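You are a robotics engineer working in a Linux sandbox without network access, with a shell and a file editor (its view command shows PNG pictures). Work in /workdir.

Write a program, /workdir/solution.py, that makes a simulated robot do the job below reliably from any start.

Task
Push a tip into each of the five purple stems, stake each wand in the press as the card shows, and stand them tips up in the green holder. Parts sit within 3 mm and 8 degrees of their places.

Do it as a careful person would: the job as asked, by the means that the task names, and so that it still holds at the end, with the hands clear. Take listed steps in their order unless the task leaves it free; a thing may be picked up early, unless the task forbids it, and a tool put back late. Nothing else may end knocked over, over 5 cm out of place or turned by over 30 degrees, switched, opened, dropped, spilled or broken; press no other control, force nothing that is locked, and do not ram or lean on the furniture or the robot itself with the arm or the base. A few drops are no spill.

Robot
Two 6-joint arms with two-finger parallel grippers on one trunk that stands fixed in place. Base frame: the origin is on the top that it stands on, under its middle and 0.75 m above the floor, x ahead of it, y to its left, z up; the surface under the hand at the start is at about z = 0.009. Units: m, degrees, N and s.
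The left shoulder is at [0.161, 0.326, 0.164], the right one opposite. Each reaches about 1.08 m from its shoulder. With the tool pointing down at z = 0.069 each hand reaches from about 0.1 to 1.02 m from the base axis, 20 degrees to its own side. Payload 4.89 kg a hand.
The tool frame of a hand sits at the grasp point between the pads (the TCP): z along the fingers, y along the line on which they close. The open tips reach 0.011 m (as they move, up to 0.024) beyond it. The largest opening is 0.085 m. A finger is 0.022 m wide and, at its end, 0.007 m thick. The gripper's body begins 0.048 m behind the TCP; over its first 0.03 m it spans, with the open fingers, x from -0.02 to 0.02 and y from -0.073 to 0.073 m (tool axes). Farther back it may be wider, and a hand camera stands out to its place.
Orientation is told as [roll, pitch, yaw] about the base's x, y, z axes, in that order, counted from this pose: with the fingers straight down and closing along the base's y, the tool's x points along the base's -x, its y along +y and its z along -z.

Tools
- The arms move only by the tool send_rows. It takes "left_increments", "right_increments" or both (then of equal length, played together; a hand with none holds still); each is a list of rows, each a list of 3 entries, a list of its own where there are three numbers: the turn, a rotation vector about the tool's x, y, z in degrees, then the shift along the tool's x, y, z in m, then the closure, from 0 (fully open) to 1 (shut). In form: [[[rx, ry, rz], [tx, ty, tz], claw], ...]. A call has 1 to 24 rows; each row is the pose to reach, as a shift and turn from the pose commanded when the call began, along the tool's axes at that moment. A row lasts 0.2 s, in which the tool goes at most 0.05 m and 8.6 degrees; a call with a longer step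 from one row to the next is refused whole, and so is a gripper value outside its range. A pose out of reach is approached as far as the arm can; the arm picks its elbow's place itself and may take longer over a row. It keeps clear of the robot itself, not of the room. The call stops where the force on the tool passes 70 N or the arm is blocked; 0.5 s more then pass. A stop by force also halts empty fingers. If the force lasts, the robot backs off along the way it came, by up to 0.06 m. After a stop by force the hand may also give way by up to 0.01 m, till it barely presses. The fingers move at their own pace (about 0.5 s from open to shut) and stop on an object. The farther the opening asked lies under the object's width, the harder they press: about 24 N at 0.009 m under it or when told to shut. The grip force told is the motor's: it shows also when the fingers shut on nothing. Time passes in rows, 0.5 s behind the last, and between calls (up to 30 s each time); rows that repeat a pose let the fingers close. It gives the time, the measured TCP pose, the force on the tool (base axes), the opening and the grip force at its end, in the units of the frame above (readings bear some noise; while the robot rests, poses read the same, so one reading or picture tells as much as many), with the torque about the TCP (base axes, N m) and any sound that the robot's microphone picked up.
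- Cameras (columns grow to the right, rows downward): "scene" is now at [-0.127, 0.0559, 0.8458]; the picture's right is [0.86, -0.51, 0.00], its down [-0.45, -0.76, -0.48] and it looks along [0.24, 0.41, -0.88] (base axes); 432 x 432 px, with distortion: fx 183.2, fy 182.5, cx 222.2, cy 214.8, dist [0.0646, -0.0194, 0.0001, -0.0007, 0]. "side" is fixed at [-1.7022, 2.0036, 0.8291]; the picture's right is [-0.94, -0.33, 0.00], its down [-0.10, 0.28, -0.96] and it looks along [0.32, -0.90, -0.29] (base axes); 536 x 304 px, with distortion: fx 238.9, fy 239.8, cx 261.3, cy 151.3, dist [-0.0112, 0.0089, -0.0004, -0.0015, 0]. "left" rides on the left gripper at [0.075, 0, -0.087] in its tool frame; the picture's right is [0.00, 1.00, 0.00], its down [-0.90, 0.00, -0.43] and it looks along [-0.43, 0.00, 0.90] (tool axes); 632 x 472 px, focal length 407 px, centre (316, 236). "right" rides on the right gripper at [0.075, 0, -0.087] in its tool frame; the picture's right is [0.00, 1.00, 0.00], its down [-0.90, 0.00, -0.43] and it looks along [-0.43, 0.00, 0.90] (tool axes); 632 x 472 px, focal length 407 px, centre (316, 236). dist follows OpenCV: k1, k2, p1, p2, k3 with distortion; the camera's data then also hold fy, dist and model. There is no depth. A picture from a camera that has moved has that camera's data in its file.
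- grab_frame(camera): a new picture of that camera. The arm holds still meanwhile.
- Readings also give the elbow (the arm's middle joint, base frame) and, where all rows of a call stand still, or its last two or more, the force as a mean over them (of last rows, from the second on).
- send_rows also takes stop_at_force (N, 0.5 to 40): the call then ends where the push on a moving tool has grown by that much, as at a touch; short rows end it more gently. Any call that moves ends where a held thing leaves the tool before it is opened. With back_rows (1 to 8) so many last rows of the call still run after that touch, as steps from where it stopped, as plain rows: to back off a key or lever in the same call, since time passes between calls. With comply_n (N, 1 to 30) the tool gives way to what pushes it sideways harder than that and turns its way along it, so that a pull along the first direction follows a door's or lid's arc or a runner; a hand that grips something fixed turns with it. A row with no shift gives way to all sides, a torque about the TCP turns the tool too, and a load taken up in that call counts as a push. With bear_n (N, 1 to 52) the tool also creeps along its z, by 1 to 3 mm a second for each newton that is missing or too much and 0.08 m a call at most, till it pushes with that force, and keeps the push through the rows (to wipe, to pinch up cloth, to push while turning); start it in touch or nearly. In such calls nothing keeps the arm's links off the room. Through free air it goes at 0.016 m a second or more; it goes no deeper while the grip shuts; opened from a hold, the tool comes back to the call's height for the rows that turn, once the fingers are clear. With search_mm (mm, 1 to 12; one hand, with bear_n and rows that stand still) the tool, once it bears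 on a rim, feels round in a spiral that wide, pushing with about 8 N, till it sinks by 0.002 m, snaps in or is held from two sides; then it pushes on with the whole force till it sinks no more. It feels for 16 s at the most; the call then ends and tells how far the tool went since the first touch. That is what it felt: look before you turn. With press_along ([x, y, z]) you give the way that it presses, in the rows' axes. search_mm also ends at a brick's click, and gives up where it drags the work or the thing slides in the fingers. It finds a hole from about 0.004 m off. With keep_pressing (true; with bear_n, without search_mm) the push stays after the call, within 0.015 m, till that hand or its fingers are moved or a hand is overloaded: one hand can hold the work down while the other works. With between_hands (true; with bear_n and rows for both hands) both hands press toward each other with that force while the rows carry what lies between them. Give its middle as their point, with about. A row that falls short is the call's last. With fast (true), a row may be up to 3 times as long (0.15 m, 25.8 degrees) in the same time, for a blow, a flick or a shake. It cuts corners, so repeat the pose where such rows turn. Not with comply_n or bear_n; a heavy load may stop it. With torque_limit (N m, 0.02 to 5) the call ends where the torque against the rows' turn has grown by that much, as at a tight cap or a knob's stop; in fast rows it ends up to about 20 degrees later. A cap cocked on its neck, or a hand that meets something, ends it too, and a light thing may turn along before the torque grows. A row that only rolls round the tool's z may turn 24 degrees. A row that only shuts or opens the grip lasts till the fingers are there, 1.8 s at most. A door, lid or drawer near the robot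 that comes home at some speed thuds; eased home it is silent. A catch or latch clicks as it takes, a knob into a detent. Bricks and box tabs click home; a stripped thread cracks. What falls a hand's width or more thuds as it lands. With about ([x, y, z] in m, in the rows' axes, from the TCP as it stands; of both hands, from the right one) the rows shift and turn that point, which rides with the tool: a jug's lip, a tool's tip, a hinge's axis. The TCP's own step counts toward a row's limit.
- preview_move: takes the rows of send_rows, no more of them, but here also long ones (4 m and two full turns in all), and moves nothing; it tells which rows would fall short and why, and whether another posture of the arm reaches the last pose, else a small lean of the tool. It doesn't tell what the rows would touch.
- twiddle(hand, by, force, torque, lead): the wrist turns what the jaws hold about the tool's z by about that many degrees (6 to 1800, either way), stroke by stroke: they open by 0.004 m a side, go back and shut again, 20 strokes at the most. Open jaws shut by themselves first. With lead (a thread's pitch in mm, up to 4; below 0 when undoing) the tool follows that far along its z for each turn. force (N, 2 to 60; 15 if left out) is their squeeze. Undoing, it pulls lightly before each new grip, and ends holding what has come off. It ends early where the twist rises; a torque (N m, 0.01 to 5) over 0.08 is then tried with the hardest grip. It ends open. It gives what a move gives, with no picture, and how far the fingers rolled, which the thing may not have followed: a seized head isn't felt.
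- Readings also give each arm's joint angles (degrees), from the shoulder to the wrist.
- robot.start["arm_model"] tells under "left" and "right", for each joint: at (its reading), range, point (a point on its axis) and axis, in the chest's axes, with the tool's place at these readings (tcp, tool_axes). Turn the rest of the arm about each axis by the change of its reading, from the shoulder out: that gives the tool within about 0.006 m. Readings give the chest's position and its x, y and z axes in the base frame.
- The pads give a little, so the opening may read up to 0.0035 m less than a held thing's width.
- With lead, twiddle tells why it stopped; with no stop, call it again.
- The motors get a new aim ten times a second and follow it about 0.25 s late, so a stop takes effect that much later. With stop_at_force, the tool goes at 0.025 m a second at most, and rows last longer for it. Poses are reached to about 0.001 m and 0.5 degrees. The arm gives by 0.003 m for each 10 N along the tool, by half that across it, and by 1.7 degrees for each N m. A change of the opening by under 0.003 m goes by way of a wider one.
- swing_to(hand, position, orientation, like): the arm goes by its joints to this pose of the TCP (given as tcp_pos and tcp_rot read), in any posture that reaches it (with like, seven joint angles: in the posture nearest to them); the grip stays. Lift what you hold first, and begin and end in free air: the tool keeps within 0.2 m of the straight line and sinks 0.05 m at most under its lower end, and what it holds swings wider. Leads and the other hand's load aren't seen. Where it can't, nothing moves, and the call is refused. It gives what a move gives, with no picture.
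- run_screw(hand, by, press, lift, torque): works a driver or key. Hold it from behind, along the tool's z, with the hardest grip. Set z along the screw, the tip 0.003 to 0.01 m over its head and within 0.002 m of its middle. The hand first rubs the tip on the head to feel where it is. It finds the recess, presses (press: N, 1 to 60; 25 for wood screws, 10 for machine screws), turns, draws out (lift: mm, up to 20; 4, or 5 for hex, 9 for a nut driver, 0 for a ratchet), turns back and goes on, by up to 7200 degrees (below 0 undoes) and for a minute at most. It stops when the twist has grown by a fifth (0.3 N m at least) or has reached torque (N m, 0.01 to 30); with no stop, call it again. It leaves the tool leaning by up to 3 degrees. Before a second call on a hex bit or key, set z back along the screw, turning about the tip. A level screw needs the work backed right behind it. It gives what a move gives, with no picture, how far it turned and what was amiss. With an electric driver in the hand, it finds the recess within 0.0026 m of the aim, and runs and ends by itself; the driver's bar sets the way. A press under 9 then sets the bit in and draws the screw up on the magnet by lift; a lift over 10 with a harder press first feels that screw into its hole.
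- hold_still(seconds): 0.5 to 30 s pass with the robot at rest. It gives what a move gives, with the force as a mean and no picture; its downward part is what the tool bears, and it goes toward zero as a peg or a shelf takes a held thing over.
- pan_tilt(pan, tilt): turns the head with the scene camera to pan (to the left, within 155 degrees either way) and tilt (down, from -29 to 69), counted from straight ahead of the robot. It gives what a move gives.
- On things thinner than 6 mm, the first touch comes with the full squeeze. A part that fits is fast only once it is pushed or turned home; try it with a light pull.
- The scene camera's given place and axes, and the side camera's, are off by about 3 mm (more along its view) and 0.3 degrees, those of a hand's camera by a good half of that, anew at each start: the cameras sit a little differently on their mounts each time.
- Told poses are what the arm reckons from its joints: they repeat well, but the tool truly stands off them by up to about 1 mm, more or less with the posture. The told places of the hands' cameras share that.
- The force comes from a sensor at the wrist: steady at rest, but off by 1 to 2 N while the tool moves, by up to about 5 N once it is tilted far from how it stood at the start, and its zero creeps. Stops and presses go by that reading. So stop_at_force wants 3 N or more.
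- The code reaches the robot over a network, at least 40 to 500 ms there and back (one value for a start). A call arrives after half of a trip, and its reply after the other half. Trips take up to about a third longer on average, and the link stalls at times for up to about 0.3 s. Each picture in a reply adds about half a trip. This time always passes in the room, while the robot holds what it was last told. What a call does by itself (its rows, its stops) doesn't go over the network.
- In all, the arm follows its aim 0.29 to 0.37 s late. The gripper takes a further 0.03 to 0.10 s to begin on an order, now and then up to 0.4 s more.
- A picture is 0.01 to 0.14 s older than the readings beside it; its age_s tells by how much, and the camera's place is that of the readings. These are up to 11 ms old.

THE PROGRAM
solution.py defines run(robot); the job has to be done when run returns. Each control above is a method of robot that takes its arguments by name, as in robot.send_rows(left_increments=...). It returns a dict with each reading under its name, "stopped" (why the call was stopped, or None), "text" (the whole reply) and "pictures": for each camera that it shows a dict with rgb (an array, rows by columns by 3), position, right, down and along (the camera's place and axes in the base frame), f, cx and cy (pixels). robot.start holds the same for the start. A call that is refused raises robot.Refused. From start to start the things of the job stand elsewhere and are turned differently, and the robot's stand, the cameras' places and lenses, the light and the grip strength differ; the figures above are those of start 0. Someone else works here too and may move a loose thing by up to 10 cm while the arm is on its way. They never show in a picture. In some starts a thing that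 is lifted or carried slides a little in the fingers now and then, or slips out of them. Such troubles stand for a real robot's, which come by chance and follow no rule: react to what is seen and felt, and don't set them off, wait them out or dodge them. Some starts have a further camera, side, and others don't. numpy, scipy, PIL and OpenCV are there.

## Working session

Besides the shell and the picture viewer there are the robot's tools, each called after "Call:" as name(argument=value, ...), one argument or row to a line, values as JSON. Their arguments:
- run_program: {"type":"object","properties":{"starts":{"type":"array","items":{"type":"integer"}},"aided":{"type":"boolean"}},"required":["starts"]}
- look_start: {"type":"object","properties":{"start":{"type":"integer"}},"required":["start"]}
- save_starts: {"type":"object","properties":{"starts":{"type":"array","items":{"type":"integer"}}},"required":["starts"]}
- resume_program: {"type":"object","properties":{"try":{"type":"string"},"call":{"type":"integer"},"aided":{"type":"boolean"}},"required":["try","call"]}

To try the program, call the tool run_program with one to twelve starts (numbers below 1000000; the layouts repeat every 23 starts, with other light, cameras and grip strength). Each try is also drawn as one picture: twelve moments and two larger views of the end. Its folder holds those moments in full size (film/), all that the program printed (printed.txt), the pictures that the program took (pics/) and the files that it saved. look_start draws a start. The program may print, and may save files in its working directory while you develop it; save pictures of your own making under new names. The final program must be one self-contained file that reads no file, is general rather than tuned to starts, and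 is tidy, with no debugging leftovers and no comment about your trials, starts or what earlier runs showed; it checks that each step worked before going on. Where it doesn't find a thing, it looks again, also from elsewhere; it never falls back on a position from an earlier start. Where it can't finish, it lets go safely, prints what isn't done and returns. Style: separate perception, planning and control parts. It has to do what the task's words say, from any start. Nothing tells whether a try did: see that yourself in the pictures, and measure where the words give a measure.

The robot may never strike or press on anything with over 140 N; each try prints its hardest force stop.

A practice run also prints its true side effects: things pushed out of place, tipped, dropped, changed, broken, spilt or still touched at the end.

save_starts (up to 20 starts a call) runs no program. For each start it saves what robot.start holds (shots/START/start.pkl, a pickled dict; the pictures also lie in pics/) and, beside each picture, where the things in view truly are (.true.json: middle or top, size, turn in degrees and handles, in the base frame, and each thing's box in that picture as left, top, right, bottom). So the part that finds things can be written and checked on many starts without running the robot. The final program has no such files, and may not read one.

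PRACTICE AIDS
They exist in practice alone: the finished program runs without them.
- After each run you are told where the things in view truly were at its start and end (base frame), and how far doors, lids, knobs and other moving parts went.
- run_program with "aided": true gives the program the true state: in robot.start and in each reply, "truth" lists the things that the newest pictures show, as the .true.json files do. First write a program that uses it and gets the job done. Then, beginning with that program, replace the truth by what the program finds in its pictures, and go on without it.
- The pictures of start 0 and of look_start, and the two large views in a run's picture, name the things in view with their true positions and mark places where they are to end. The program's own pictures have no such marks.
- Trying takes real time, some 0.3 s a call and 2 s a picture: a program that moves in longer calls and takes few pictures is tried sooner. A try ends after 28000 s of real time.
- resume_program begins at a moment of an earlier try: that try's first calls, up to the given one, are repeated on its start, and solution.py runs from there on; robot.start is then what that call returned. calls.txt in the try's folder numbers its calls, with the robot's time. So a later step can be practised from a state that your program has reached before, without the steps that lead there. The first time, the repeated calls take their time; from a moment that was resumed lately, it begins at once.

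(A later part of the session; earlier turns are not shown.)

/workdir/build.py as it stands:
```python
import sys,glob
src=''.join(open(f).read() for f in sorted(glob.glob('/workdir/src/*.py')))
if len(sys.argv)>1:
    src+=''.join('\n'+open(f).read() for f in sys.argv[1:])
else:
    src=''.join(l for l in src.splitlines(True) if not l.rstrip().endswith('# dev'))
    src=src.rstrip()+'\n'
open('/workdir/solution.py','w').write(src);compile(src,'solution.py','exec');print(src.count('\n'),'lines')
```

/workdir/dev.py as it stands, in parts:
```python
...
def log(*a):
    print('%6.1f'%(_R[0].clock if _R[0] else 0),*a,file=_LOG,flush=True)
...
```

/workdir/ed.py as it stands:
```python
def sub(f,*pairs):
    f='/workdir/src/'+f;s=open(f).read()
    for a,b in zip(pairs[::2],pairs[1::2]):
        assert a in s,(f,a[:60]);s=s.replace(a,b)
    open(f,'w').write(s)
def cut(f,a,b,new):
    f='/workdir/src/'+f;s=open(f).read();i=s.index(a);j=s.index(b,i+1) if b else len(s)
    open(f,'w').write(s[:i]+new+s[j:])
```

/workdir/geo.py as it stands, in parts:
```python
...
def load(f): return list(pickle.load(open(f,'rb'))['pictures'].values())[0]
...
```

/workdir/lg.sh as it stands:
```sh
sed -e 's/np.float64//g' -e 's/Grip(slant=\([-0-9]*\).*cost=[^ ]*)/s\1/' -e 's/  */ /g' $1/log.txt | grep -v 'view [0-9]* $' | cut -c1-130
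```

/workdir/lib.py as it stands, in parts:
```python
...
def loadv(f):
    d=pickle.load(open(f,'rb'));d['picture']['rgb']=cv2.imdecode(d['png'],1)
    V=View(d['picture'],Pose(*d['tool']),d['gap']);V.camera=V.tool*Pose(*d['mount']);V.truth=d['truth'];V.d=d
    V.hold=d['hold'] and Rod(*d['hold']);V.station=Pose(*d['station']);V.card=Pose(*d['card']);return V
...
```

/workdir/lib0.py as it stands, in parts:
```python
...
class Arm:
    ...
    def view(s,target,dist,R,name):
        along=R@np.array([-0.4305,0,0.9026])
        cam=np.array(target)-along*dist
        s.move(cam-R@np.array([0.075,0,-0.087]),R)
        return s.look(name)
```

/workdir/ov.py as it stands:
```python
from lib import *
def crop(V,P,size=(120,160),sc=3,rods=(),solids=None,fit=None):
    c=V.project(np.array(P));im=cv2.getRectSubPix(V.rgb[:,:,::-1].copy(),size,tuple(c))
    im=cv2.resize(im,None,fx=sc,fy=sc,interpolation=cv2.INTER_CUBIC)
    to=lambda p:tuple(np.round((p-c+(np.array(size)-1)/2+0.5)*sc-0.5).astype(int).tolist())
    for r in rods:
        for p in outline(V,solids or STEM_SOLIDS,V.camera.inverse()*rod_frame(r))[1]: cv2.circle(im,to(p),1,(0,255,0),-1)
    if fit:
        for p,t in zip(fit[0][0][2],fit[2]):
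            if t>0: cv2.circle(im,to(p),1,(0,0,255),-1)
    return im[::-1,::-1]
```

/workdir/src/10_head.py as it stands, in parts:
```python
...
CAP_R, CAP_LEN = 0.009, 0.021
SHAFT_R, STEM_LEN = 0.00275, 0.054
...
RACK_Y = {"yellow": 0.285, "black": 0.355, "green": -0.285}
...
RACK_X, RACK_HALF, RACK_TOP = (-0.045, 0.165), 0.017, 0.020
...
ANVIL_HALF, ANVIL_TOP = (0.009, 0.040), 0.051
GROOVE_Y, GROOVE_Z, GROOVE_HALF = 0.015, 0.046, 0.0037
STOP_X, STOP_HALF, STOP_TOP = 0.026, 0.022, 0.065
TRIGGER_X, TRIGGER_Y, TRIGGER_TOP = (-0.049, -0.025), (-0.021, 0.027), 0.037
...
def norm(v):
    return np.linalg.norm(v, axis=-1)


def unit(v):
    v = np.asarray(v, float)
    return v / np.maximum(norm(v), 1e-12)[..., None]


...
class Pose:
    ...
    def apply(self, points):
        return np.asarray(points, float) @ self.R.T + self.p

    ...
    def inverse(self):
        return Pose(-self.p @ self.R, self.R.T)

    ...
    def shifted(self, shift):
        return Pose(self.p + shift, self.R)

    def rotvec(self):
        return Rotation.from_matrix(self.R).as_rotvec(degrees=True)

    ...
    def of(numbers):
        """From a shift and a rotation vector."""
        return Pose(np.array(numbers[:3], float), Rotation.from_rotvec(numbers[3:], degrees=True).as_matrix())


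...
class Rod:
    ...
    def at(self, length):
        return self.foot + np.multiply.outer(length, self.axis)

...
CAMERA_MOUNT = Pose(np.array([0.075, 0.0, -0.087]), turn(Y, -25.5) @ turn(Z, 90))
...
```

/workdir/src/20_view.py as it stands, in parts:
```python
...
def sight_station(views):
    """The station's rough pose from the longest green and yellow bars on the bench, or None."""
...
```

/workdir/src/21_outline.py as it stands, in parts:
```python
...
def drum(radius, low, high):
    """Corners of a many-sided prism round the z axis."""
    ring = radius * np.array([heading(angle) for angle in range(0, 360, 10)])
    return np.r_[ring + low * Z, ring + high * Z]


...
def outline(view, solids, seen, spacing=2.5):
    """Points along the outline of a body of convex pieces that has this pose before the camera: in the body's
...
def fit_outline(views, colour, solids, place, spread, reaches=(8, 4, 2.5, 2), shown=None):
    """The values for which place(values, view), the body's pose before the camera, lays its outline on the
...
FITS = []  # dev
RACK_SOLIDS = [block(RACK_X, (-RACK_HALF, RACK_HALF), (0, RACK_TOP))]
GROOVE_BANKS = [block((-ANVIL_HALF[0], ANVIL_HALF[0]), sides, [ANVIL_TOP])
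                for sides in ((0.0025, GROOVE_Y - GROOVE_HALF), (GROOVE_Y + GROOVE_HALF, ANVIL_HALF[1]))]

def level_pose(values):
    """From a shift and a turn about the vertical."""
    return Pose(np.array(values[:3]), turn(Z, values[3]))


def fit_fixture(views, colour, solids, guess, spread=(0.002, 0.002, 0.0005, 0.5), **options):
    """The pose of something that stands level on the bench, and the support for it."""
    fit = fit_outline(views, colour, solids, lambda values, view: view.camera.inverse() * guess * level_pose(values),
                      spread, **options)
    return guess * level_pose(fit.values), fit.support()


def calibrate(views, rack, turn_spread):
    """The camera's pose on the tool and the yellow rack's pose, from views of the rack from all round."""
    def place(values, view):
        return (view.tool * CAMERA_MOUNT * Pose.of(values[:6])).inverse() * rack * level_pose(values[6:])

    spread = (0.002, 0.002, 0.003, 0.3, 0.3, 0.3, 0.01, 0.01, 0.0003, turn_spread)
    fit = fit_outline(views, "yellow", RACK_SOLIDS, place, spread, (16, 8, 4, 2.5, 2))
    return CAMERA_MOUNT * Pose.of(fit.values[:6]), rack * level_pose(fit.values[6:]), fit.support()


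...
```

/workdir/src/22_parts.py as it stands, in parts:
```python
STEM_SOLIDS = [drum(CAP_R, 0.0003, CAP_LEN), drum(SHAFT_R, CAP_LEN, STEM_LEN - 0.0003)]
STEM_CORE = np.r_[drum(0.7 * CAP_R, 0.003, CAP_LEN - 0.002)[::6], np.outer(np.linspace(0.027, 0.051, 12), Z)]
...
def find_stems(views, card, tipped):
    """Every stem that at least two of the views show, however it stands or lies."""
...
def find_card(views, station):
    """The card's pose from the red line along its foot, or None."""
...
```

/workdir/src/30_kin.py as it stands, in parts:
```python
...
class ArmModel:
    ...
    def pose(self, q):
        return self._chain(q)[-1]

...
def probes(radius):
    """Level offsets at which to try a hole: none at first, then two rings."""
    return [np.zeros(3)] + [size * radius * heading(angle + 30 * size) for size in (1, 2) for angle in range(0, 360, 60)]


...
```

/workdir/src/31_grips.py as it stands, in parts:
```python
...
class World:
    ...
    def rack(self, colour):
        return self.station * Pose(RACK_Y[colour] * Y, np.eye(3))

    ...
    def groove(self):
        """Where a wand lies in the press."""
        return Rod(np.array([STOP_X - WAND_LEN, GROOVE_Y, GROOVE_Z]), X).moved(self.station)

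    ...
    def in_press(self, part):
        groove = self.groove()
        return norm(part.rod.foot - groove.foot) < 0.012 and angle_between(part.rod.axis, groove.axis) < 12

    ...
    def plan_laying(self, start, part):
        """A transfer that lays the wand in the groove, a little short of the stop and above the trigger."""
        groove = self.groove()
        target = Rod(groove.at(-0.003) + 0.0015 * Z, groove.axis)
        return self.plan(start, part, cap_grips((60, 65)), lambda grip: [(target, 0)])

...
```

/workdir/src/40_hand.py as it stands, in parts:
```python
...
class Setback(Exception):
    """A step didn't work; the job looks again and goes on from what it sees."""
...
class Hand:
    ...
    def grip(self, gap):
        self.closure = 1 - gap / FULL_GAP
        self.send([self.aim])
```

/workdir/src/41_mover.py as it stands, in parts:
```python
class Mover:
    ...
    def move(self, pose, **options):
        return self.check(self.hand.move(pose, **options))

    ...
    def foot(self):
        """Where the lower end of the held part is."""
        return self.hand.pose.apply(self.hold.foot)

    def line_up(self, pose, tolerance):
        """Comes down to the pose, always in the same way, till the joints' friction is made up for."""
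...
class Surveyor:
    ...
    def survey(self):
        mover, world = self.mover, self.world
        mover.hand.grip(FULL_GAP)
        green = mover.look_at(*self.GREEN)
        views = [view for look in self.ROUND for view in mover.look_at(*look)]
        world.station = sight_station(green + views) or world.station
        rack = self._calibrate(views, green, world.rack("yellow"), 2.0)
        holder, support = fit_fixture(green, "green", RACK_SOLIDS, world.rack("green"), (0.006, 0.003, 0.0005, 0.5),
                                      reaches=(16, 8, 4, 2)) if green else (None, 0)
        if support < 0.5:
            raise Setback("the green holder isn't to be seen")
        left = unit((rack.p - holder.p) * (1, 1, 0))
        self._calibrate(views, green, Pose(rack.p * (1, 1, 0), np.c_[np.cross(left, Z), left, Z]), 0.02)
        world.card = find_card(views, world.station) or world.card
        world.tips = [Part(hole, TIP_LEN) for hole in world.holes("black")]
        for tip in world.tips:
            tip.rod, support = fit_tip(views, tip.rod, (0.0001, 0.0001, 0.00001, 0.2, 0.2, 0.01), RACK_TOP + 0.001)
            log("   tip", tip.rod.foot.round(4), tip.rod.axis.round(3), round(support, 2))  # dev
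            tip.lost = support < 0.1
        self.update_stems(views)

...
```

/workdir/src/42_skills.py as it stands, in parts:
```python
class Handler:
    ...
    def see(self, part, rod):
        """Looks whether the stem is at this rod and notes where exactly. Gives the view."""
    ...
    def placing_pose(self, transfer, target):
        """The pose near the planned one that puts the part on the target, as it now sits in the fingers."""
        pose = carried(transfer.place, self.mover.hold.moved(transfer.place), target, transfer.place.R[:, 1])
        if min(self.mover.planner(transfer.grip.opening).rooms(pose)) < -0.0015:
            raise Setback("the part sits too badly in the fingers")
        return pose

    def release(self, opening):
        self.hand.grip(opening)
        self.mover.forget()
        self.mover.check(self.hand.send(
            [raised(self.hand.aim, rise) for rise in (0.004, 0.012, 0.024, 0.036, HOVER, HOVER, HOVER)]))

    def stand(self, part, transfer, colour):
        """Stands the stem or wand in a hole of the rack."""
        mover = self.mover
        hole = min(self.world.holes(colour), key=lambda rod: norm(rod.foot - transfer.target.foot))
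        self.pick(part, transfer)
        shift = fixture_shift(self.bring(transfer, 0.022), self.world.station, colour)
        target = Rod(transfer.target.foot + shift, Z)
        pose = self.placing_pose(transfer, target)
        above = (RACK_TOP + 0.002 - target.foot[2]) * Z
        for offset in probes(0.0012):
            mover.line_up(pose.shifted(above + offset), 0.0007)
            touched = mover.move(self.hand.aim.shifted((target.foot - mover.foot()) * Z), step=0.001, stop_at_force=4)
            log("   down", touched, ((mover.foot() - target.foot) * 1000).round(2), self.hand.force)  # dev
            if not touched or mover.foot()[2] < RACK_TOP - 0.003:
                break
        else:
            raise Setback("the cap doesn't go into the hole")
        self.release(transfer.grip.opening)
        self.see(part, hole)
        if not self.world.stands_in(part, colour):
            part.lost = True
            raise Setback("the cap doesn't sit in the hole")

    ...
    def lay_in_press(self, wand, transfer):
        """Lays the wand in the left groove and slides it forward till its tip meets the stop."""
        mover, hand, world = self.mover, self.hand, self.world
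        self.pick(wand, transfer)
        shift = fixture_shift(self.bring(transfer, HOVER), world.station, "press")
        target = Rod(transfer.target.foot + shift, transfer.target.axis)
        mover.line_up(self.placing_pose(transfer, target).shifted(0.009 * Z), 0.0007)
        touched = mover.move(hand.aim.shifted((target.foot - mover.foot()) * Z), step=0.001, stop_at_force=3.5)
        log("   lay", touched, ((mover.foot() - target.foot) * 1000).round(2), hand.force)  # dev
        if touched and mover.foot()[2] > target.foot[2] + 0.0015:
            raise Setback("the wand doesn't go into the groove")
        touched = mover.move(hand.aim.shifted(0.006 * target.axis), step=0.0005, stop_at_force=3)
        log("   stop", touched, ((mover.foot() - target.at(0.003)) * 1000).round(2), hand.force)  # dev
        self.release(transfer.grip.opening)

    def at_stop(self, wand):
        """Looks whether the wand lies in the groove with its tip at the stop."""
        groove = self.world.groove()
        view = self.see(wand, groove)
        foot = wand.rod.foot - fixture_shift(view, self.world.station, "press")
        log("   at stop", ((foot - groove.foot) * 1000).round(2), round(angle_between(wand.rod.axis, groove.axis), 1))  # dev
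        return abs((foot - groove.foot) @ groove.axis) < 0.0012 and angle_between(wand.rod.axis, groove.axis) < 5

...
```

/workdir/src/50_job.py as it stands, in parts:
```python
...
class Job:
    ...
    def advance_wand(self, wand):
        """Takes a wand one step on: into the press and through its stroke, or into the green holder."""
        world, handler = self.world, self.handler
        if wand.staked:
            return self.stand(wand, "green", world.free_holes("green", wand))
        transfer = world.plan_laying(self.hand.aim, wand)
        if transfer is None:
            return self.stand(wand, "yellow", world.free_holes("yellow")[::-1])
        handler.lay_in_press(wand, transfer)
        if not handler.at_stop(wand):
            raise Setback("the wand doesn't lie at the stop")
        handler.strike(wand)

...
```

View /workdir/v/a.png

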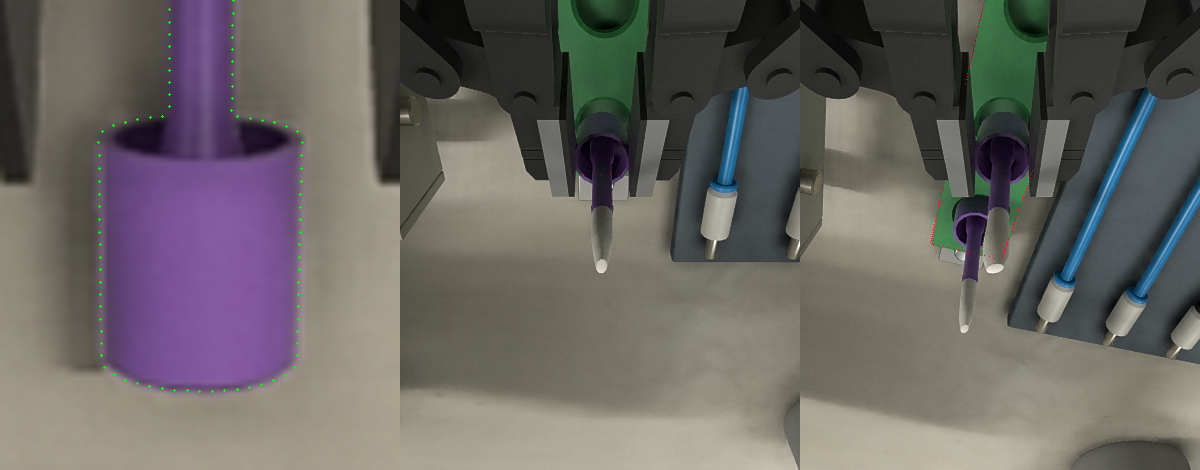

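```bash
cd /workdir && python3 - <<'E'
from ed import *
sub('10_head.py','STOP_X, STOP_HALF, STOP_TOP = 0.026,','STOP_X, STOP_HALF, STOP_TOP = 0.0255,','0.015, 0.046, 0.0037','0.015, 0.0457, 0.0037')
sub('22_parts.py','STEM_SOLIDS = [drum(CAP_R, 0.0003, CAP_LEN), drum(SHAFT_R, CAP_LEN, STEM_LEN - 0.0003)]',
'STEM_SOLIDS = [np.r_[drum(CAP_R - 0.0007, 0, CAP_LEN), drum(CAP_R, 0.0007, CAP_LEN)],\n               drum(SHAFT_R, CAP_LEN, STEM_LEN - 0.0003)]')
cut('42_skills.py','        mover.line_up(self.placing_pose(transfer, target).shifted(0.009 * Z)','        self.release(transfer.grip.opening)\n\n    def at_stop','''        pose = self.placing_pose(transfer, target)
        sideways = [step * np.cross(Z, target.axis) for step in (0, -0.0008, 0.0008, -0.0016, 0.0016)]
        if not self.feel_in(pose, 0.009, 0.0015, sideways):
            raise Setback("the wand doesn't go into the groove")
        ahead = (world.groove().foot + shift - mover.foot()) @ target.axis + 0.0012
        touched = mover.move(hand.aim.shifted(ahead * target.axis), step=0.0005, rest=1, stop_at_force=6)
        log("   stop", touched, ((mover.foot() - target.at(0.003)) * 1000).round(2), hand.force)  # dev
''')
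cut('42_skills.py','        above = (RACK_TOP + 0.002','        self.release(transfer.grip.opening)\n        self.see(part, hole)','''        rim = RACK_TOP - target.foot[2]
        if not self.feel_in(pose, rim + 0.002, rim - 0.003, probes(0.0012)):
            raise Setback("the cap doesn't go into the hole")
''')
sub('42_skills.py','    def stand(self, part, transfer, colour):','''    def feel_in(self, pose, height, slack, offsets):
        """Lowers the part from this height to the pose, at one offset after another, till it gets within the slack."""
        mover, goal = self.mover, pose.apply(self.mover.hold.foot)
        for offset in offsets:
            mover.line_up(pose.shifted(height * Z + offset), 0.0006)
            touched = mover.move(self.hand.aim.shifted((goal - mover.foot()) * Z), step=0.001, stop_at_force=4)
            log("   down", touched, ((mover.foot() - goal) * 1000).round(2), self.hand.force)  # dev
            if not touched or mover.foot()[2] < goal[2] + slack:
                return True
        return False

    def stand(self, part, transfer, colour):''',
'return abs((foot - groove.foot) @ groove.axis) < 0.0012 and','return -0.001 < (foot - groove.foot) @ groove.axis < 0.0025 and')
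sub('50_job.py','''        transfer = world.plan_laying(self.hand.aim, wand)
''','''        if any(world.in_press(part) for part in world.stems if part is not wand and not part.lost):
            raise Setback("another wand lies in the press")
        transfer = world.plan_laying(self.hand.aim, wand)
''')
E
python3 build.py dev.py
```

```text
1760 lines
```

Call:
run_program(
  starts=[1,4,10],
  aided=true,
)

```text
start 1: the program ran to its end; ended at 43 s after 19 calls; force stops 0; side effects: none; picture: runs/019_start1/film.png
truly, at the start (base frame, m): purple stem middle [0.162, 0.813, 0.027], turned 62.0 degrees; purple stem middle [0.263, 0.745, 0.027], turned 106.0 degrees; purple stem middle [0.416, 0.625, 0.027], turned 45.0 degrees; doe foot tip middle [0.226, 0.775, 0.028], turned 90.0 degrees; doe foot tip middle [0.268, 0.775, 0.028], turned 90.0 degrees; doe foot tip middle [0.31, 0.775, 0.028], turned 90.0 degrees; batch press air lever middle [0.486, 0.22, 0.044], turned to 0.0 degrees (shut 90.0, open 0.0)
truly, at the end (base frame, m): purple stem middle [0.452, 0.707, 0.027], turned 162.0 degrees; purple stem middle [0.292, 0.625, 0.027], turned -9.0 degrees; purple stem middle [0.263, 0.745, 0.027], turned 106.0 degrees; purple stem middle [0.416, 0.625, 0.027], turned 45.0 degrees; doe foot tip middle [0.226, 0.775, 0.028], turned 90.0 degrees; doe foot tip middle [0.268, 0.775, 0.028], turned 90.0 degrees; doe foot tip middle [0.31, 0.775, 0.028], turned 90.0 degrees; doe foot tip middle [0.352, 0.775, 0.028], turned 90.0 degrees; doe foot tip middle [0.394, 0.775, 0.028], turned 90.0 degrees; staking card middle [0.592, 0.638, 0.12], turned -93.0 degrees; sample set leaflet middle [0.249, 0.608, -0.207], turned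 -90.0 degrees
truly, parts that move: batch press air lever turns from 90 (shut) to 0 (open) degrees: 0 at the start, 0 to 0 on the way, 0 at the end
Stopping: the green holder isn't to be seen.
Not done: of five stems, 5 lack a tip, 5 aren't staked and 5 don't stand in the green holder.

start 4: the program ran to its end; ended at 47 s after 19 calls; force stops 0; side effects: none; picture: runs/019_start4/film.png
truly, at the start (base frame, m): purple stem middle [0.215, 0.757, 0.027], turned -95.0 degrees; purple stem middle [0.249, 0.696, 0.027], turned 39.0 degrees; purple stem middle [0.252, 0.784, 0.027], turned -128.0 degrees; doe foot tip middle [0.226, 0.725, 0.028], turned 90.0 degrees; doe foot tip middle [0.268, 0.725, 0.028], turned 90.0 degrees; doe foot tip middle [0.31, 0.725, 0.028], turned 90.0 degrees; doe foot tip middle [0.352, 0.725, 0.028], turned 90.0 degrees; batch press air lever middle [0.486, 0.17, 0.044], turned to 0.0 degrees (shut 90.0, open 0.0)
truly, at the end (base frame, m): purple stem middle [0.215, 0.757, 0.027], turned -95.0 degrees; purple stem middle [0.166, 0.593, 0.027], turned 167.0 degrees; purple stem middle [0.249, 0.696, 0.027], turned 39.0 degrees; purple stem middle [0.252, 0.784, 0.027], turned -128.0 degrees; purple stem middle [0.377, 0.752, 0.027], turned -10.0 degrees; doe foot tip middle [0.226, 0.725, 0.028], turned 90.0 degrees; doe foot tip middle [0.268, 0.725, 0.028], turned 90.0 degrees; doe foot tip middle [0.31, 0.725, 0.028], turned 90.0 degrees; doe foot tip middle [0.352, 0.725, 0.028], turned 90.0 degrees; doe foot tip middle [0.394, 0.725, 0.028], turned 90.0 degrees; staking card middle [0.54, 0.596, 0.12], turned -94.0 degrees; sample set leaflet middle [0.249, 0.558, -0.207], turned -90.0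 degrees
truly, parts that move: batch press air lever turns from 90 (shut) to 0 (open) degrees: 0 at the start, 0 to 0 on the way, 0 at the end; batch press trigger slides from 0 (shut) to 3 (open) mm: -0 at the start, -0 to -0 on the way, -0 at the end; second light switch rocker turns from -7 (shut) to 7 (open) degrees: 7 at the start, 7 to 7 on the way, 7 at the end; light switch rocker turns from -7 (shut) to 7 (open) degrees: 7 at the start, 7 to 7 on the way, 7 at the end
Stopping: the green holder isn't to be seen.
Not done: of five stems, 5 lack a tip, 5 aren't staked and 5 don't stand in the green holder.

start 10: the program ran to its end; ended at 51 s after 19 calls; force stops 0; side effects: none; picture: runs/019_start10/film.png
truly, at the start (base frame, m): purple stem middle [0.433, 0.762, 0.009], turned 2.0 degrees; purple stem middle [0.291, 0.834, 0.027], turned 124.0 degrees; purple stem middle [0.212, 0.918, 0.027], turned 142.0 degrees; purple stem middle [0.286, 0.729, 0.027], turned -132.0 degrees; doe foot tip middle [0.268, 0.875, 0.028], turned 90.0 degrees; doe foot tip middle [0.31, 0.875, 0.028], turned 90.0 degrees; doe foot tip middle [0.352, 0.875, 0.028], turned 90.0 degrees; doe foot tip middle [0.394, 0.875, 0.028], turned 90.0 degrees; staking card middle [0.578, 0.734, 0.12], turned -92.0 degrees; light switch rocker middle [0.686, 0.814, 0.443], turned to 7.0 degrees (shut -7.0, open 7.0); batch press air lever middle [0.486, 0.32, 0.044], turned to 0.0 degrees (shut 90.0, open 0.0); second light switch rocker middle [0.686, 0.787, 0.443], turned to 7.0 degrees (shut -7.0, open 7.0)
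truly, at the end (base frame, m): purple stem middle [0.433, 0.762, 0.009], turned 2.0 degrees; purple stem middle [0.291, 0.834, 0.027], turned 124.0 degrees; purple stem middle [0.212, 0.918, 0.027], turned 142.0 degrees; purple stem middle [0.286, 0.729, 0.027], turned -132.0 degrees; purple stem middle [0.174, 0.844, 0.027], turned -98.0 degrees; doe foot tip middle [0.226, 0.875, 0.028], turned 90.0 degrees; doe foot tip middle [0.268, 0.875, 0.028], turned 90.0 degrees; doe foot tip middle [0.31, 0.875, 0.028], turned 90.0 degrees; doe foot tip middle [0.352, 0.875, 0.028], turned 90.0 degrees; doe foot tip middle [0.394, 0.875, 0.028], turned 90.0 degrees; staking card middle [0.578, 0.734, 0.12], turned -92.0 degrees; sample set leaflet middle [0.249, 0.708, -0.207], turned -90.0 degrees
truly, parts that move: light switch rocker turns from -7 (shut) to 7 (open) degrees: 7 at the start, 7 to 7 on the way, 7 at the end; batch press air lever turns from 90 (shut) to 0 (open) degrees: 0 at the start, 0 to 0 on the way, 0 at the end; second light switch rocker turns from -7 (shut) to 7 (open) degrees: 7 at the start, 7 to 7 on the way, 7 at the end
Stopping: the green holder isn't to be seen.
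Not done: of five stems, 5 lack a tip, 5 aren't staked and 5 don't stand in the green holder.
```

```bash
cd /workdir && cat > a.py <<'E'
import lib
from ov import *
lib.log=print
ims=[]
for s in (1,4,10):
    fs=sorted(glob.glob('runs/019_start%d/v*.pkl'%s));vs=[loadv(f) for f in fs];g=vs[0]
    S=sight_station(vs);m,rack,sup=calibrate(vs[1:],S*Pose(0.285*Y,np.eye(3)),2);g.camera=g.tool*m
    G=rack*Pose(-0.57*Y,np.eye(3))
    h,su=fit_fixture([g],'green',RACK_SOLIDS,G,(0.006,0.003,0.0005,0.5),reaches=(16,8,4,2));print(len(vs),rack.p,sup,G.p,h.p,su,np.percentile(lib.FITS[-1][0][0][-1],[10,30,50,70,90]))
    im=g.rgb[:,:,::-1].copy()
    for p in outline(g,RACK_SOLIDS,g.camera.inverse()*h)[1]: cv2.circle(im,tuple(np.round(p).astype(int).tolist()),0,(0,0,255),-1)
    ims.append(im[140:330])
cv2.imwrite('v/a.png',np.vstack(ims))
E
python3 a.py
```

```text
6 [0.2502 0.7055 0.    ] 0.9626865671641791 [0.2453 0.1355 0.    ] [0.2502 0.135  0.0001] 0.45251396648044695 [ 0.      0.      0.      8.2957 14.1487]
6 [0.25   0.655  0.0002] 0.9645203679369251 [0.2497 0.085  0.0002] [ 0.2501  0.0815 -0.0001] 0.3 [ 0.      0.      0.      1.9418 11.9248]
6 [ 0.2499  0.8048 -0.0002] 0.9523151347615757 [ 0.2484  0.2348 -0.0002] [ 0.2499  0.2343 -0.0002] 0.3557422969187675 [ 0.      0.      0.2372  6.7862 13.6607]
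```

View /workdir/v/a.png

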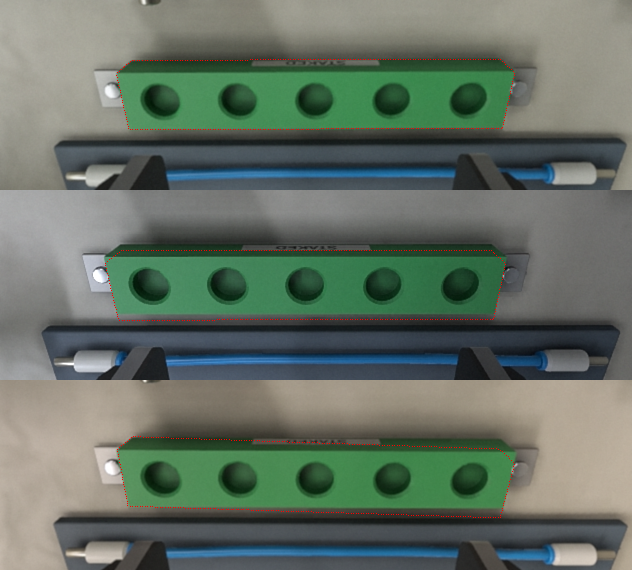

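```bash
cd /workdir && python3 - <<'E'
from ed import *
cut('21_outline.py','def fit_fixture(',None,'''def fit_fixture(views, name, guess, spread, reaches):
    """The pose of a rack, or of the press, and the support for it."""
    def place(values, view):
        return view.camera.inverse() * guess * level_pose(values)

    if name == "press":
        fit = fit_outline(views, "white", GROOVE_BANKS, place, spread, reaches, before_trigger)
    else:
        fit = fit_outline(views, name, RACK_SOLIDS, place, spread, reaches, on_rack_top)
    return guess * level_pose(fit.values), fit.support()


def calibrate(views, rack, turn_spread):
    """The camera's pose on the tool and the yellow rack's pose, from views of the rack from all round."""
    def place(values, view):
        return (view.tool * CAMERA_MOUNT * Pose.of(values[:6])).inverse() * rack * level_pose(values[6:])

    spread = (0.002, 0.002, 0.003, 0.3, 0.3, 0.3, 0.01, 0.01, 0.0003, turn_spread)
    fit = fit_outline(views, "yellow", RACK_SOLIDS, place, spread, (16, 8, 4, 2.5, 2), SHOWN)
    return CAMERA_MOUNT * Pose.of(fit.values[:6]), rack * level_pose(fit.values[6:]), fit.support()


def fixture_shift(view, station, name):
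    """How far a rack or the press seems to lie off its place in this view; the arm's posture makes the difference."""
    guess = station * Pose(RACK_Y.get(name, 0) * Y, np.eye(3))
    pose, support = fit_fixture([view], name, guess, (0.001, 0.001, 0.00002, 0.01), (5, 3, 2))
    log("   shift", name, ((pose.p - guess.p) * 1000).round(2), round(support, 2))  # dev
    return (pose.p - guess.p) * (support > 0.6 and norm(pose.p - guess.p) < 0.0016)


''')
sub('21_outline.py','def level_pose(','''def on_rack_top(points):
    return points[:, 2] > RACK_TOP - 1e-4


def before_trigger(points):
    """Which edges of the anvil stand out against the black trigger."""
    return (points[:, 0] < -0.003) & (points[:, 1] < TRIGGER_Y[1] - 0.003)


def level_pose(''')
sub('41_mover.py','''fit_fixture(green, "green", RACK_SOLIDS, world.rack("green"), (0.006, 0.003, 0.0005, 0.5),
                                      reaches=(16, 8, 4, 2))''','''fit_fixture(green, "green", world.rack("green"), (0.006, 0.001, 0.0002, 0.3),
                                      (20, 10, 4, 2))''')
E
cat > a.py <<'E'
import lib
from ov import *
for run in ('017_start0','019_start1','019_start4','019_start10'):
  for lib.SHOWN in (None,on_rack_top):
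    fs=sorted(glob.glob('runs/%s/v*.pkl'%run))[:6];vs=[loadv(f) for f in fs];g=vs[0]
    S=sight_station(vs);m,rack,sup=calibrate(vs[1:],S*Pose(0.285*Y,np.eye(3)),2);g.camera=g.tool*m
    G=rack*Pose(-0.57*Y,np.eye(3))
    h,su=fit_fixture([g],'green',G,(0.006,0.001,0.0002,0.3),(20,10,4,2))
    y=unit((rack.p-h.p)*(1,1,0));m,rack,sup=calibrate(vs[1:],Pose(rack.p*(1,1,0),np.c_[np.cross(y,Z),y,Z]),0.02)
    d=CAMERA_MOUNT.inverse()*m
    for v in vs: v.camera=v.tool*m
    T=np.array([t['centre'] for v in vs for t in v.truth if t['name']=='purple stem'])
    e=[norm(T-r.at(0.027)).min() for r in find_stems(vs[1:],find_card(vs[1:],rack*Pose(-0.285*Y,np.eye(3))),False)]
    print(run,rack.p,'%.2f'%rack.rotvec()[2],'%.2f %.2f'%(sup,su),h.p,(d.p*1000).round(1),d.rotvec().round(2),(np.array(e)*1000).round(1))
E
python3 a.py
```

```text
017_start0 [ 0.2499  0.7552 -0.0001] 0.03 0.95 1.00 [ 0.2503  0.1854 -0.    ] [ 0.6 -1.2  2. ] [-0.05 -0.   -0.13] [0.5 0.3 0.4 0.8 0.5]
017_start0 [ 0.25    0.7552 -0.0001] 0.03 1.00 1.00 [ 0.2502  0.1853 -0.0001] [ 0.4 -1.2  2.1] [-0.06  0.03 -0.1 ] [0.6 0.4 0.5 1.  0.7]
019_start1 [ 0.2504  0.7051 -0.    ] -0.02 0.96 1.00 [0.2501 0.135  0.0001] [ 2.   0.  -0.3] [-0.1  -0.04  0.2 ] [0.6 0.4 0.6 0.7 0.5]
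019_start1 [0.2504 0.7052 0.0001] -0.03 1.00 1.00 [0.2501 0.1347 0.0001] [ 1.7  0.1 -0.4] [-0.14  0.01  0.23] [1.  0.8 1.  1.6 1.2]
019_start4 [0.25   0.655  0.0002] 0.01 0.96 1.00 [0.2501 0.0852 0.0001] [ 1.4 -0.4 -0.1] [-0.04  0.02 -0.1 ] [0.9 0.6 0.9 1.3 0.6]
019_start4 [0.25   0.655  0.0002] 0.01 1.00 1.00 [0.2501 0.0852 0.0001] [ 1.1 -0.4 -0.1] [-0.07  0.07 -0.08] [1.  0.7 1.1 1.5 0.8]
019_start10 [ 0.2499  0.8047 -0.0002] -0.01 0.95 1.00 [ 0.2498  0.2353 -0.0002] [ 1.3 -2.  -0.4] [-0.16 -0.08 -0.14] [0.6 0.5 0.4 0.4 1. ]
019_start10 [ 0.25    0.8048 -0.0001] -0.02 1.00 1.00 [ 0.2498  0.2353 -0.    ] [ 1.1 -1.8 -0.5] [-0.19 -0.06 -0.12] [1.  0.6 1.1 0.7 1.3]
```

```bash
cd /workdir && python3 - <<'E'
from ed import *
sub('21_outline.py',', (16, 8, 4, 2.5, 2), SHOWN)',', (16, 8, 4, 2.5, 2))')
E
python3 build.py dev.py
```

```text
1768 lines
```

Call:
run_program(
  starts=[1,4,10],
  aided=true,
)

```text
start 1: the program ran to its end; ended at 471 s after 259 calls; force stops 0; side effects: none; picture: runs/020_start1/film.png
truly, at the start (base frame, m): purple stem middle [0.162, 0.813, 0.027], turned 62.0 degrees; purple stem middle [0.263, 0.745, 0.027], turned 106.0 degrees; purple stem middle [0.416, 0.625, 0.027], turned 45.0 degrees; doe foot tip middle [0.226, 0.775, 0.028], turned 90.0 degrees; doe foot tip middle [0.268, 0.775, 0.028], turned 90.0 degrees; doe foot tip middle [0.31, 0.775, 0.028], turned 90.0 degrees; batch press air lever middle [0.486, 0.22, 0.044], turned to 0.0 degrees (shut 90.0, open 0.0)
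truly, at the end (base frame, m): purple stem middle [0.31, 0.135, 0.038], turned -54.0 degrees; purple stem middle [0.226, 0.135, 0.038], turned -16.0 degrees; purple stem middle [0.269, 0.135, 0.038], turned -21.0 degrees; doe foot tip middle [0.31, 0.135, 0.073], turned -16.0 degrees; doe foot tip middle [0.269, 0.135, 0.073], turned -6.0 degrees; doe foot tip middle [0.226, 0.135, 0.073], turned -4.0 degrees; batch press air lever middle [0.486, 0.22, 0.044], turned to 0.0 degrees (shut 90.0, open 0.0); batch press trigger middle [0.213, 0.423, 0.035], slid to -0.0 (shut 0.0, open 0.003)
truly, parts that move: batch press air lever turns from 90 (shut) to 0 (open) degrees: 0 at the start, 0 to 0 on the way, 0 at the end; second light switch rocker turns from -7 (shut) to 7 (open) degrees: 7 at the start, 7 to 7 on the way, 7 at the end; light switch rocker turns from -7 (shut) to 7 (open) degrees: 7 at the start, 7 to 7 on the way, 7 at the end; batch press trigger slides from 0 (shut) to 3 (open) mm: -0 at the start, -0 to 2.7 on the way, -0 at the end; left staking pin slides from 0 (shut) to 6 (open) mm: -0 at the start, -0 to 4.9 on the way, -0 at the end; right staking pin slides from 0 (shut) to 6 (open) mm: -0 at the start, -0 to 4.9 on the way, -0 at the end
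Setback: the part slipped out of the fingers.
Setback: the part slipped out of the fingers.
Setback: no tip is within reach.
Setback: no tip is within reach.
Setback: no tip is within reach.
Setback: no tip is within reach.
Setback: no tip is within reach.
Setback: no tip is within reach.
Not done: of five stems, 2 lack a tip, 2 aren't staked and 2 don't stand in the green holder.

start 4: the program ran to its end; ended at 680 s after 343 calls; force stops 0; side effects: none; picture: runs/020_start4/film.png
truly, at the start (base frame, m): purple stem middle [0.215, 0.757, 0.027], turned -95.0 degrees; purple stem middle [0.249, 0.696, 0.027], turned 39.0 degrees; purple stem middle [0.252, 0.784, 0.027], turned -128.0 degrees; doe foot tip middle [0.226, 0.725, 0.028], turned 90.0 degrees; doe foot tip middle [0.268, 0.725, 0.028], turned 90.0 degrees; doe foot tip middle [0.31, 0.725, 0.028], turned 90.0 degrees; doe foot tip middle [0.352, 0.725, 0.028], turned 90.0 degrees; batch press air lever middle [0.486, 0.17, 0.044], turned to 0.0 degrees (shut 90.0, open 0.0)
truly, at the end (base frame, m): purple stem middle [0.268, 0.085, 0.038], turned 138.0 degrees; purple stem middle [0.352, 0.084, 0.038], turned -2.0 degrees; purple stem middle [0.226, 0.084, 0.038], turned -91.0 degrees; purple stem middle [0.394, 0.085, 0.038], turned 56.0 degrees; purple stem middle [0.311, 0.085, 0.038], turned -131.0 degrees; doe foot tip middle [0.394, 0.085, 0.073], turned -85.0 degrees; doe foot tip middle [0.352, 0.084, 0.073], turned -64.0 degrees; doe foot tip middle [0.311, 0.085, 0.073], turned -32.0 degrees; doe foot tip middle [0.268, 0.085, 0.073], turned -8.0 degrees; doe foot tip middle [0.226, 0.084, 0.073], turned -11.0 degrees; batch press air lever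 middle [0.486, 0.17, 0.044], turned to 0.0 degrees (shut 90.0, open 0.0); batch press trigger middle [0.213, 0.373, 0.035], slid to -0.0 (shut 0.0, open 0.003)
truly, parts that move: batch press air lever turns from 90 (shut) to 0 (open) degrees: 0 at the start, 0 to 0 on the way, 0 at the end; batch press trigger slides from 0 (shut) to 3 (open) mm: -0 at the start, -0 to 2.8 on the way, -0 at the end; second light switch rocker turns from -7 (shut) to 7 (open) degrees: 7 at the start, 7 to 7 on the way, 7 at the end; light switch rocker turns from -7 (shut) to 7 (open) degrees: 7 at the start, 7 to 7 on the way, 7 at the end; right staking pin slides from 0 (shut) to 6 (open) mm: -0 at the start, -0 to 4.9 on the way, -0 at the end; left staking pin slides from 0 (shut) to 6 (open) mm: -0 at the start, -0 to 4.9 on the way, -0 at the end
All five wands are staked and stand in the green holder.

start 10: the program ran to its end; ended at 727 s after 312 calls; force stops 0; side effects: none; picture: runs/020_start10/film.png
truly, at the start (base frame, m): purple stem middle [0.433, 0.762, 0.009], turned 2.0 degrees; purple stem middle [0.291, 0.834, 0.027], turned 124.0 degrees; purple stem middle [0.212, 0.918, 0.027], turned 142.0 degrees; purple stem middle [0.286, 0.729, 0.027], turned -132.0 degrees; doe foot tip middle [0.268, 0.875, 0.028], turned 90.0 degrees; doe foot tip middle [0.31, 0.875, 0.028], turned 90.0 degrees; doe foot tip middle [0.352, 0.875, 0.028], turned 90.0 degrees; doe foot tip middle [0.394, 0.875, 0.028], turned 90.0 degrees; staking card middle [0.578, 0.734, 0.12], turned -92.0 degrees; light switch rocker middle [0.686, 0.814, 0.443], turned to 7.0 degrees (shut -7.0, open 7.0); batch press air lever middle [0.486, 0.32,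 0.044], turned to 0.0 degrees (shut 90.0, open 0.0); second light switch rocker middle [0.686, 0.787, 0.443], turned to 7.0 degrees (shut -7.0, open 7.0)
truly, at the end (base frame, m): purple stem middle [0.352, 0.235, 0.038], turned -46.0 degrees; purple stem middle [0.311, 0.235, 0.038], turned 14.0 degrees; purple stem middle [0.226, 0.236, 0.038], turned 127.0 degrees; purple stem middle [0.269, 0.235, 0.038], turned 177.0 degrees; doe foot tip middle [0.352, 0.235, 0.073], turned -89.0 degrees; doe foot tip middle [0.311, 0.235, 0.073], turned -23.0 degrees; doe foot tip middle [0.269, 0.235, 0.073], turned 16.0 degrees; doe foot tip middle [0.226, 0.236, 0.073], turned -25.0 degrees; batch press air lever middle [0.486, 0.32, 0.044], turned to 0.0 degrees (shut 90.0, open 0.0); batch press trigger middle [0.213, 0.523, 0.035], slid to -0.0 (shut 0.0, open 0.003)
truly, parts that move: light switch rocker turns from -7 (shut) to 7 (open) degrees: 7 at the start, 7 to 7 on the way, 7 at the end; batch press air lever turns from 90 (shut) to 0 (open) degrees: 0 at the start, 0 to 0 on the way, 0 at the end; second light switch rocker turns from -7 (shut) to 7 (open) degrees: 7 at the start, 7 to 7 on the way, 7 at the end; right staking pin slides from 0 (shut) to 6 (open) mm: -0 at the start, -0 to 4.9 on the way, -0 at the end; batch press trigger slides from 0 (shut) to 3 (open) mm: -0 at the start, -0 to 2.8 on the way, -0 at the end; left staking pin slides from 0 (shut) to 6 (open) mm: -0 at the start, -0 to 4.9 on the way, -0 at the end
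Setback: the part slipped out of the fingers.
Setback: no tip is within reach.
Setback: no tip is within reach.
Setback: no tip is within reach.
Not done: of five stems, 1 lack a tip, 1 aren't staked and 1 don't stand in the green holder.
```

```bash
cd /workdir && for s in 1 10; do echo == $s; ./lg.sh runs/020_start$s | grep -v 'stem?' | grep -B7 -A2 slipped; done; grep -h SLIDE runs/020_start*/log.txt; grep -h THUD runs/020_start*/log.txt;  grep -h 'at stop' runs/020_start*/log.txt | cut -c19- | tr '\n' ' '
```

```text
== 1
 146.4 line [-0.62 -0.54 -0.15]
 148.3 line [-0.02 0.16 0.35]
 150.7 down False [ 0.02 -0.16 -0.01] [-0.1 -0.2 0.3]
 153.8 refit [ 0.47 -0.07 -0. ] [1. 1. 1.] 44
 153.8 pick [0.226 0.775 0.014] [ 0. -0. 1.] s0 -> [0.227 0.705 0.059] 0.06
 162.6 gap 0.0053 [-0.01 -1.66 0.12]
 164.6 STOP stopped in row 6 (left hand): the held thing left the tool; the commanded pose is now the measured one [ 0.1 -0.1 0. ]
 164.6 PRINT Setback: the part slipped out of the fingers.
 164.6 pick [0.268 0.775 0.014] [ 0. -0. 1.] s0 -> [0.227 0.705 0.059] 0.06
 172.6 gap 0.0056 [0.32 0.05 0.12]
--
 204.1 line [-0.22 0.01 0.2 ]
 204.1 view 118 TRUE held off [ 0.5 -0.5 -1. ] tilt 1/0
 206.5 push False [0.62 0.29 3.2 ] [ 0.1 -0.2 2.1] 
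 209.5 home False [ 0.38 0.95 -1.1 ] [-0.3 -0.6 11. ] heard: snap
 213.7 pick [0.352 0.775 0.014] [ 0. -0. 1.] s0 -> [0.311 0.705 0.059] 0.07
 221.0 gap 0.0056 [-1.78 0.87 0.32]
 223.0 STOP stopped in row 6 (left hand): the held thing left the tool; the commanded pose is now the measured one [-0.2 0.1 0.4] 
 223.0 PRINT Setback: the part slipped out of the fingers.
 223.0 pick [0.394 0.775 0.014] [-0. -0. 1.] s0 -> [0.311 0.705 0.059] 0.06
 230.9 gap 0.0056 [ 0.29 0.09 -0.08]
== 10
 199.4 shift yellow [0. 0. 0.] 0.0
 202.4 line [-0.47 -0.63 0.02]
 204.7 line [ 0.33 0.27 -0.38]
 208.1 down False [-0.33 -0.57 0.16] [-0.6 3. 0.2]
 212.1 refit [ 0.08 -0.51 0. ] [0.95 1. 1. ] 44
 212.1 pick [0.226 0.875 0.014] [ 0. -0. 1.] s0 -> [0.226 0.806 0.059] 0.11
 224.9 gap 0.0057 [0.14 0.52 0.26]
 227.2 PRINT Setback: the part slipped out of the fingers.
 227.2 pick [0.268 0.875 0.014] [ 0. -0. 1.] s0 -> [0.226 0.806 0.059] 0.04
 237.3 gap 0.0057 [0.07 0.17 0.46]
[-0.36  0.55 -0.  ] 0.5 [-0.03 -2.46 -0.  ] 2.5 [-0.1  -0.61 -0.  ] 0.5 [ 0.68 -0.89 -0.  ] 0.5 [ 0.11  0.06 -0.  ] 0.4 [ 0.62  0.32 -0.  ] 0.1 [ 0.6   1.08 -0.  ] 0.4 [-0.45 -1.48 -0.  ] 0.9 [-0.08 -0.15 -0.  ] 0.5 [ 0.01  0.78 -0.  ] 0.4 [-0.59 -0.32 -0.  ] 0.4 [-0.01 -1.34 -0.  ] 0.9 
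```

```bash
cd /workdir && cat > a.py <<'E'
from ov import *
for s in (1,10):
    seen=[]
    for f in sorted(glob.glob('runs/020_start%d/v*.pkl'%s)):
        d=pickle.load(open(f,'rb'))
        for t in d['truth'] or []:
            if t['name']=='doe foot tip' and t['centre'][2]<0.044:
                k=(tuple(np.round(t['centre'],3)),t.get('tilt'))
                if not any(norm(np.subtract(k[0],q[0]))<0.0015 and k[1]==q[1] for q in seen):
                    seen.append(k);print(s,f[-8:],np.array(k[0]),k[1])
E
python3 a.py; grep -h -A1 'pick \[[0-9. ]* 0.014\]' runs/020_start{1,4,10}/log.txt runs/017_start0/log.txt | grep gap
```

```text
1 v010.pkl [0.226 0.775 0.028] 0
1 v010.pkl [0.268 0.775 0.028] 0
1 v010.pkl [0.31  0.775 0.028] 0
1 v010.pkl [0.352 0.775 0.028] 0
1 v010.pkl [0.394 0.775 0.028] 0
1 v102.pkl [0.222 0.777 0.029] 8
1 v105.pkl [0.222 0.777 0.029] 9
1 v116.pkl [0.222 0.777 0.029] 11
1 v135.pkl [0.351 0.772 0.028] 1
10 v010.pkl [0.226 0.875 0.028] 0
10 v010.pkl [0.268 0.875 0.028] 0
10 v010.pkl [0.31  0.875 0.028] 0
10 v010.pkl [0.352 0.875 0.028] 0
10 v010.pkl [0.394 0.875 0.028] 0
10 v105.pkl [0.191 0.909 0.003] 90
 162.6    gap 0.0053 [-0.01 -1.66  0.12]
 172.6    gap 0.0056 [0.32 0.05 0.12]
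 197.7    gap 0.0056 [ 0.52 -0.04  0.22]
 221.0    gap 0.0056 [-1.78  0.87  0.32]
 230.9    gap 0.0056 [ 0.29  0.09 -0.08]
 176.8    gap 0.0057 [ 0.46 -0.05 -0.28]
 201.3    gap 0.0057 [ 0.23 -0.02 -0.48]
 225.8    gap 0.0057 [ 0.05 -0.22 -0.38]
 249.5    gap 0.0057 [ 0.36 -0.14 -0.48]
 273.8    gap 0.0057 [ 0.26 -0.44 -0.98]
 224.9    gap 0.0057 [0.14 0.52 0.26]
 237.3    gap 0.0057 [0.07 0.17 0.46]
 266.5    gap 0.0049 [0.2  0.39 0.26]
 297.9    gap 0.0057 [0.5  0.28 0.36]
 327.1    gap 0.0053 [0.21 0.72 0.16]
 169.3    gap 0.0056 [-0.4  -0.66 -0.34]
 193.9    gap 0.0056 [-0.17 -0.1  -1.24]
 217.8    gap 0.0056 [-0.36 -0.22 -0.14]
 242.3    gap 0.0056 [-0.09 -0.06 -0.14]
 266.4    gap 0.0049 [-0.2  -0.35 -0.24]
```

```bash
cd /workdir && for s in 1 4; do echo == $s; ./lg.sh runs/020_start$s | grep -E ' gap | True |STOP' | awk '{ if ($2=="gap") {$1="";$2="";$3=""; printf "\n%s", $0} else printf " %s", $2}' | head -22; done; cat > a.py <<'E'
from ov import *
ims=[]
for s,n,P in ((1,102,(0.226,0.775,0.028)),(1,135,(0.352,0.775,0.028)),(10,105,(0.191,0.909,0.003)),(1,12,(0.31,0.775,0.028))):
    fs=sorted(glob.glob('runs/020_start%d/v*.pkl'%s));f=min(fs,key=lambda f:abs(int(f[-7:-4])-n))
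    V=loadv(f);ims.append(crop(V,P,(100,120),3))
cv2.imwrite('v/a.png',np.hstack(ims))
E
python3 a.py
```

```text
== 1

   [-0.05 0.01 -0.14]
   [-0.07 0.57 -0.58]
   [ 0.54 0.33 -0.35]
   [0.47 0.11 0.23]
   [-0.05 0.47 -0.28]
   [-0.01 -1.66 0.12] STOP
   [0.32 0.05 0.12]
   [ 0.52 -0.04 0.22]
   [-1.78 0.87 0.32] STOP
   [ 0.29 0.09 -0.08]
   [-0.24 0.12 -0.7 ] strike
   [ 0.07 0.4 -0.3 ]
   [ 0.1 -0.11 -0. ] strike
   [ 0.13 -0.2 -0.5 ]
   [-0.08 -0.1 -0. ] strike
   [-0.07 -0.14 -0.3 ]== 4

   [ 0.18 -0.27 -0.06]
   [ 0.52 -0.42 -0.5 ]
   [-0.24 0.18 -0.03]
   [ 0.04 -0.11 -0.19]
   [ 0.09 -0.2 -0.25]
   [ 0.46 -0.05 -0.28]
   [ 0.23 -0.02 -0.48]
   [ 0.05 -0.22 -0.38] home
   [ 0.36 -0.14 -0.48]
   [ 0.26 -0.44 -0.98]
   [ 0.12 -0.62 -1. ] strike
   [-0.18 -0.12 -0.79]
   [ 0.21 -0.15 -1. ] strike
   [ 0.24 -0.53 -0.19]
   [ 0.25 0.15 -0.6 ] strike
   [ 0.3 -0.51 -0.99]
   [ 0.05 -0.66 -0.8 ] strike
   [-0.03 -0.28 -0.66]
   [ 0.42 -0.15 -0.3 ] strike
   [ 0.25 -0.28 -0.12]
```

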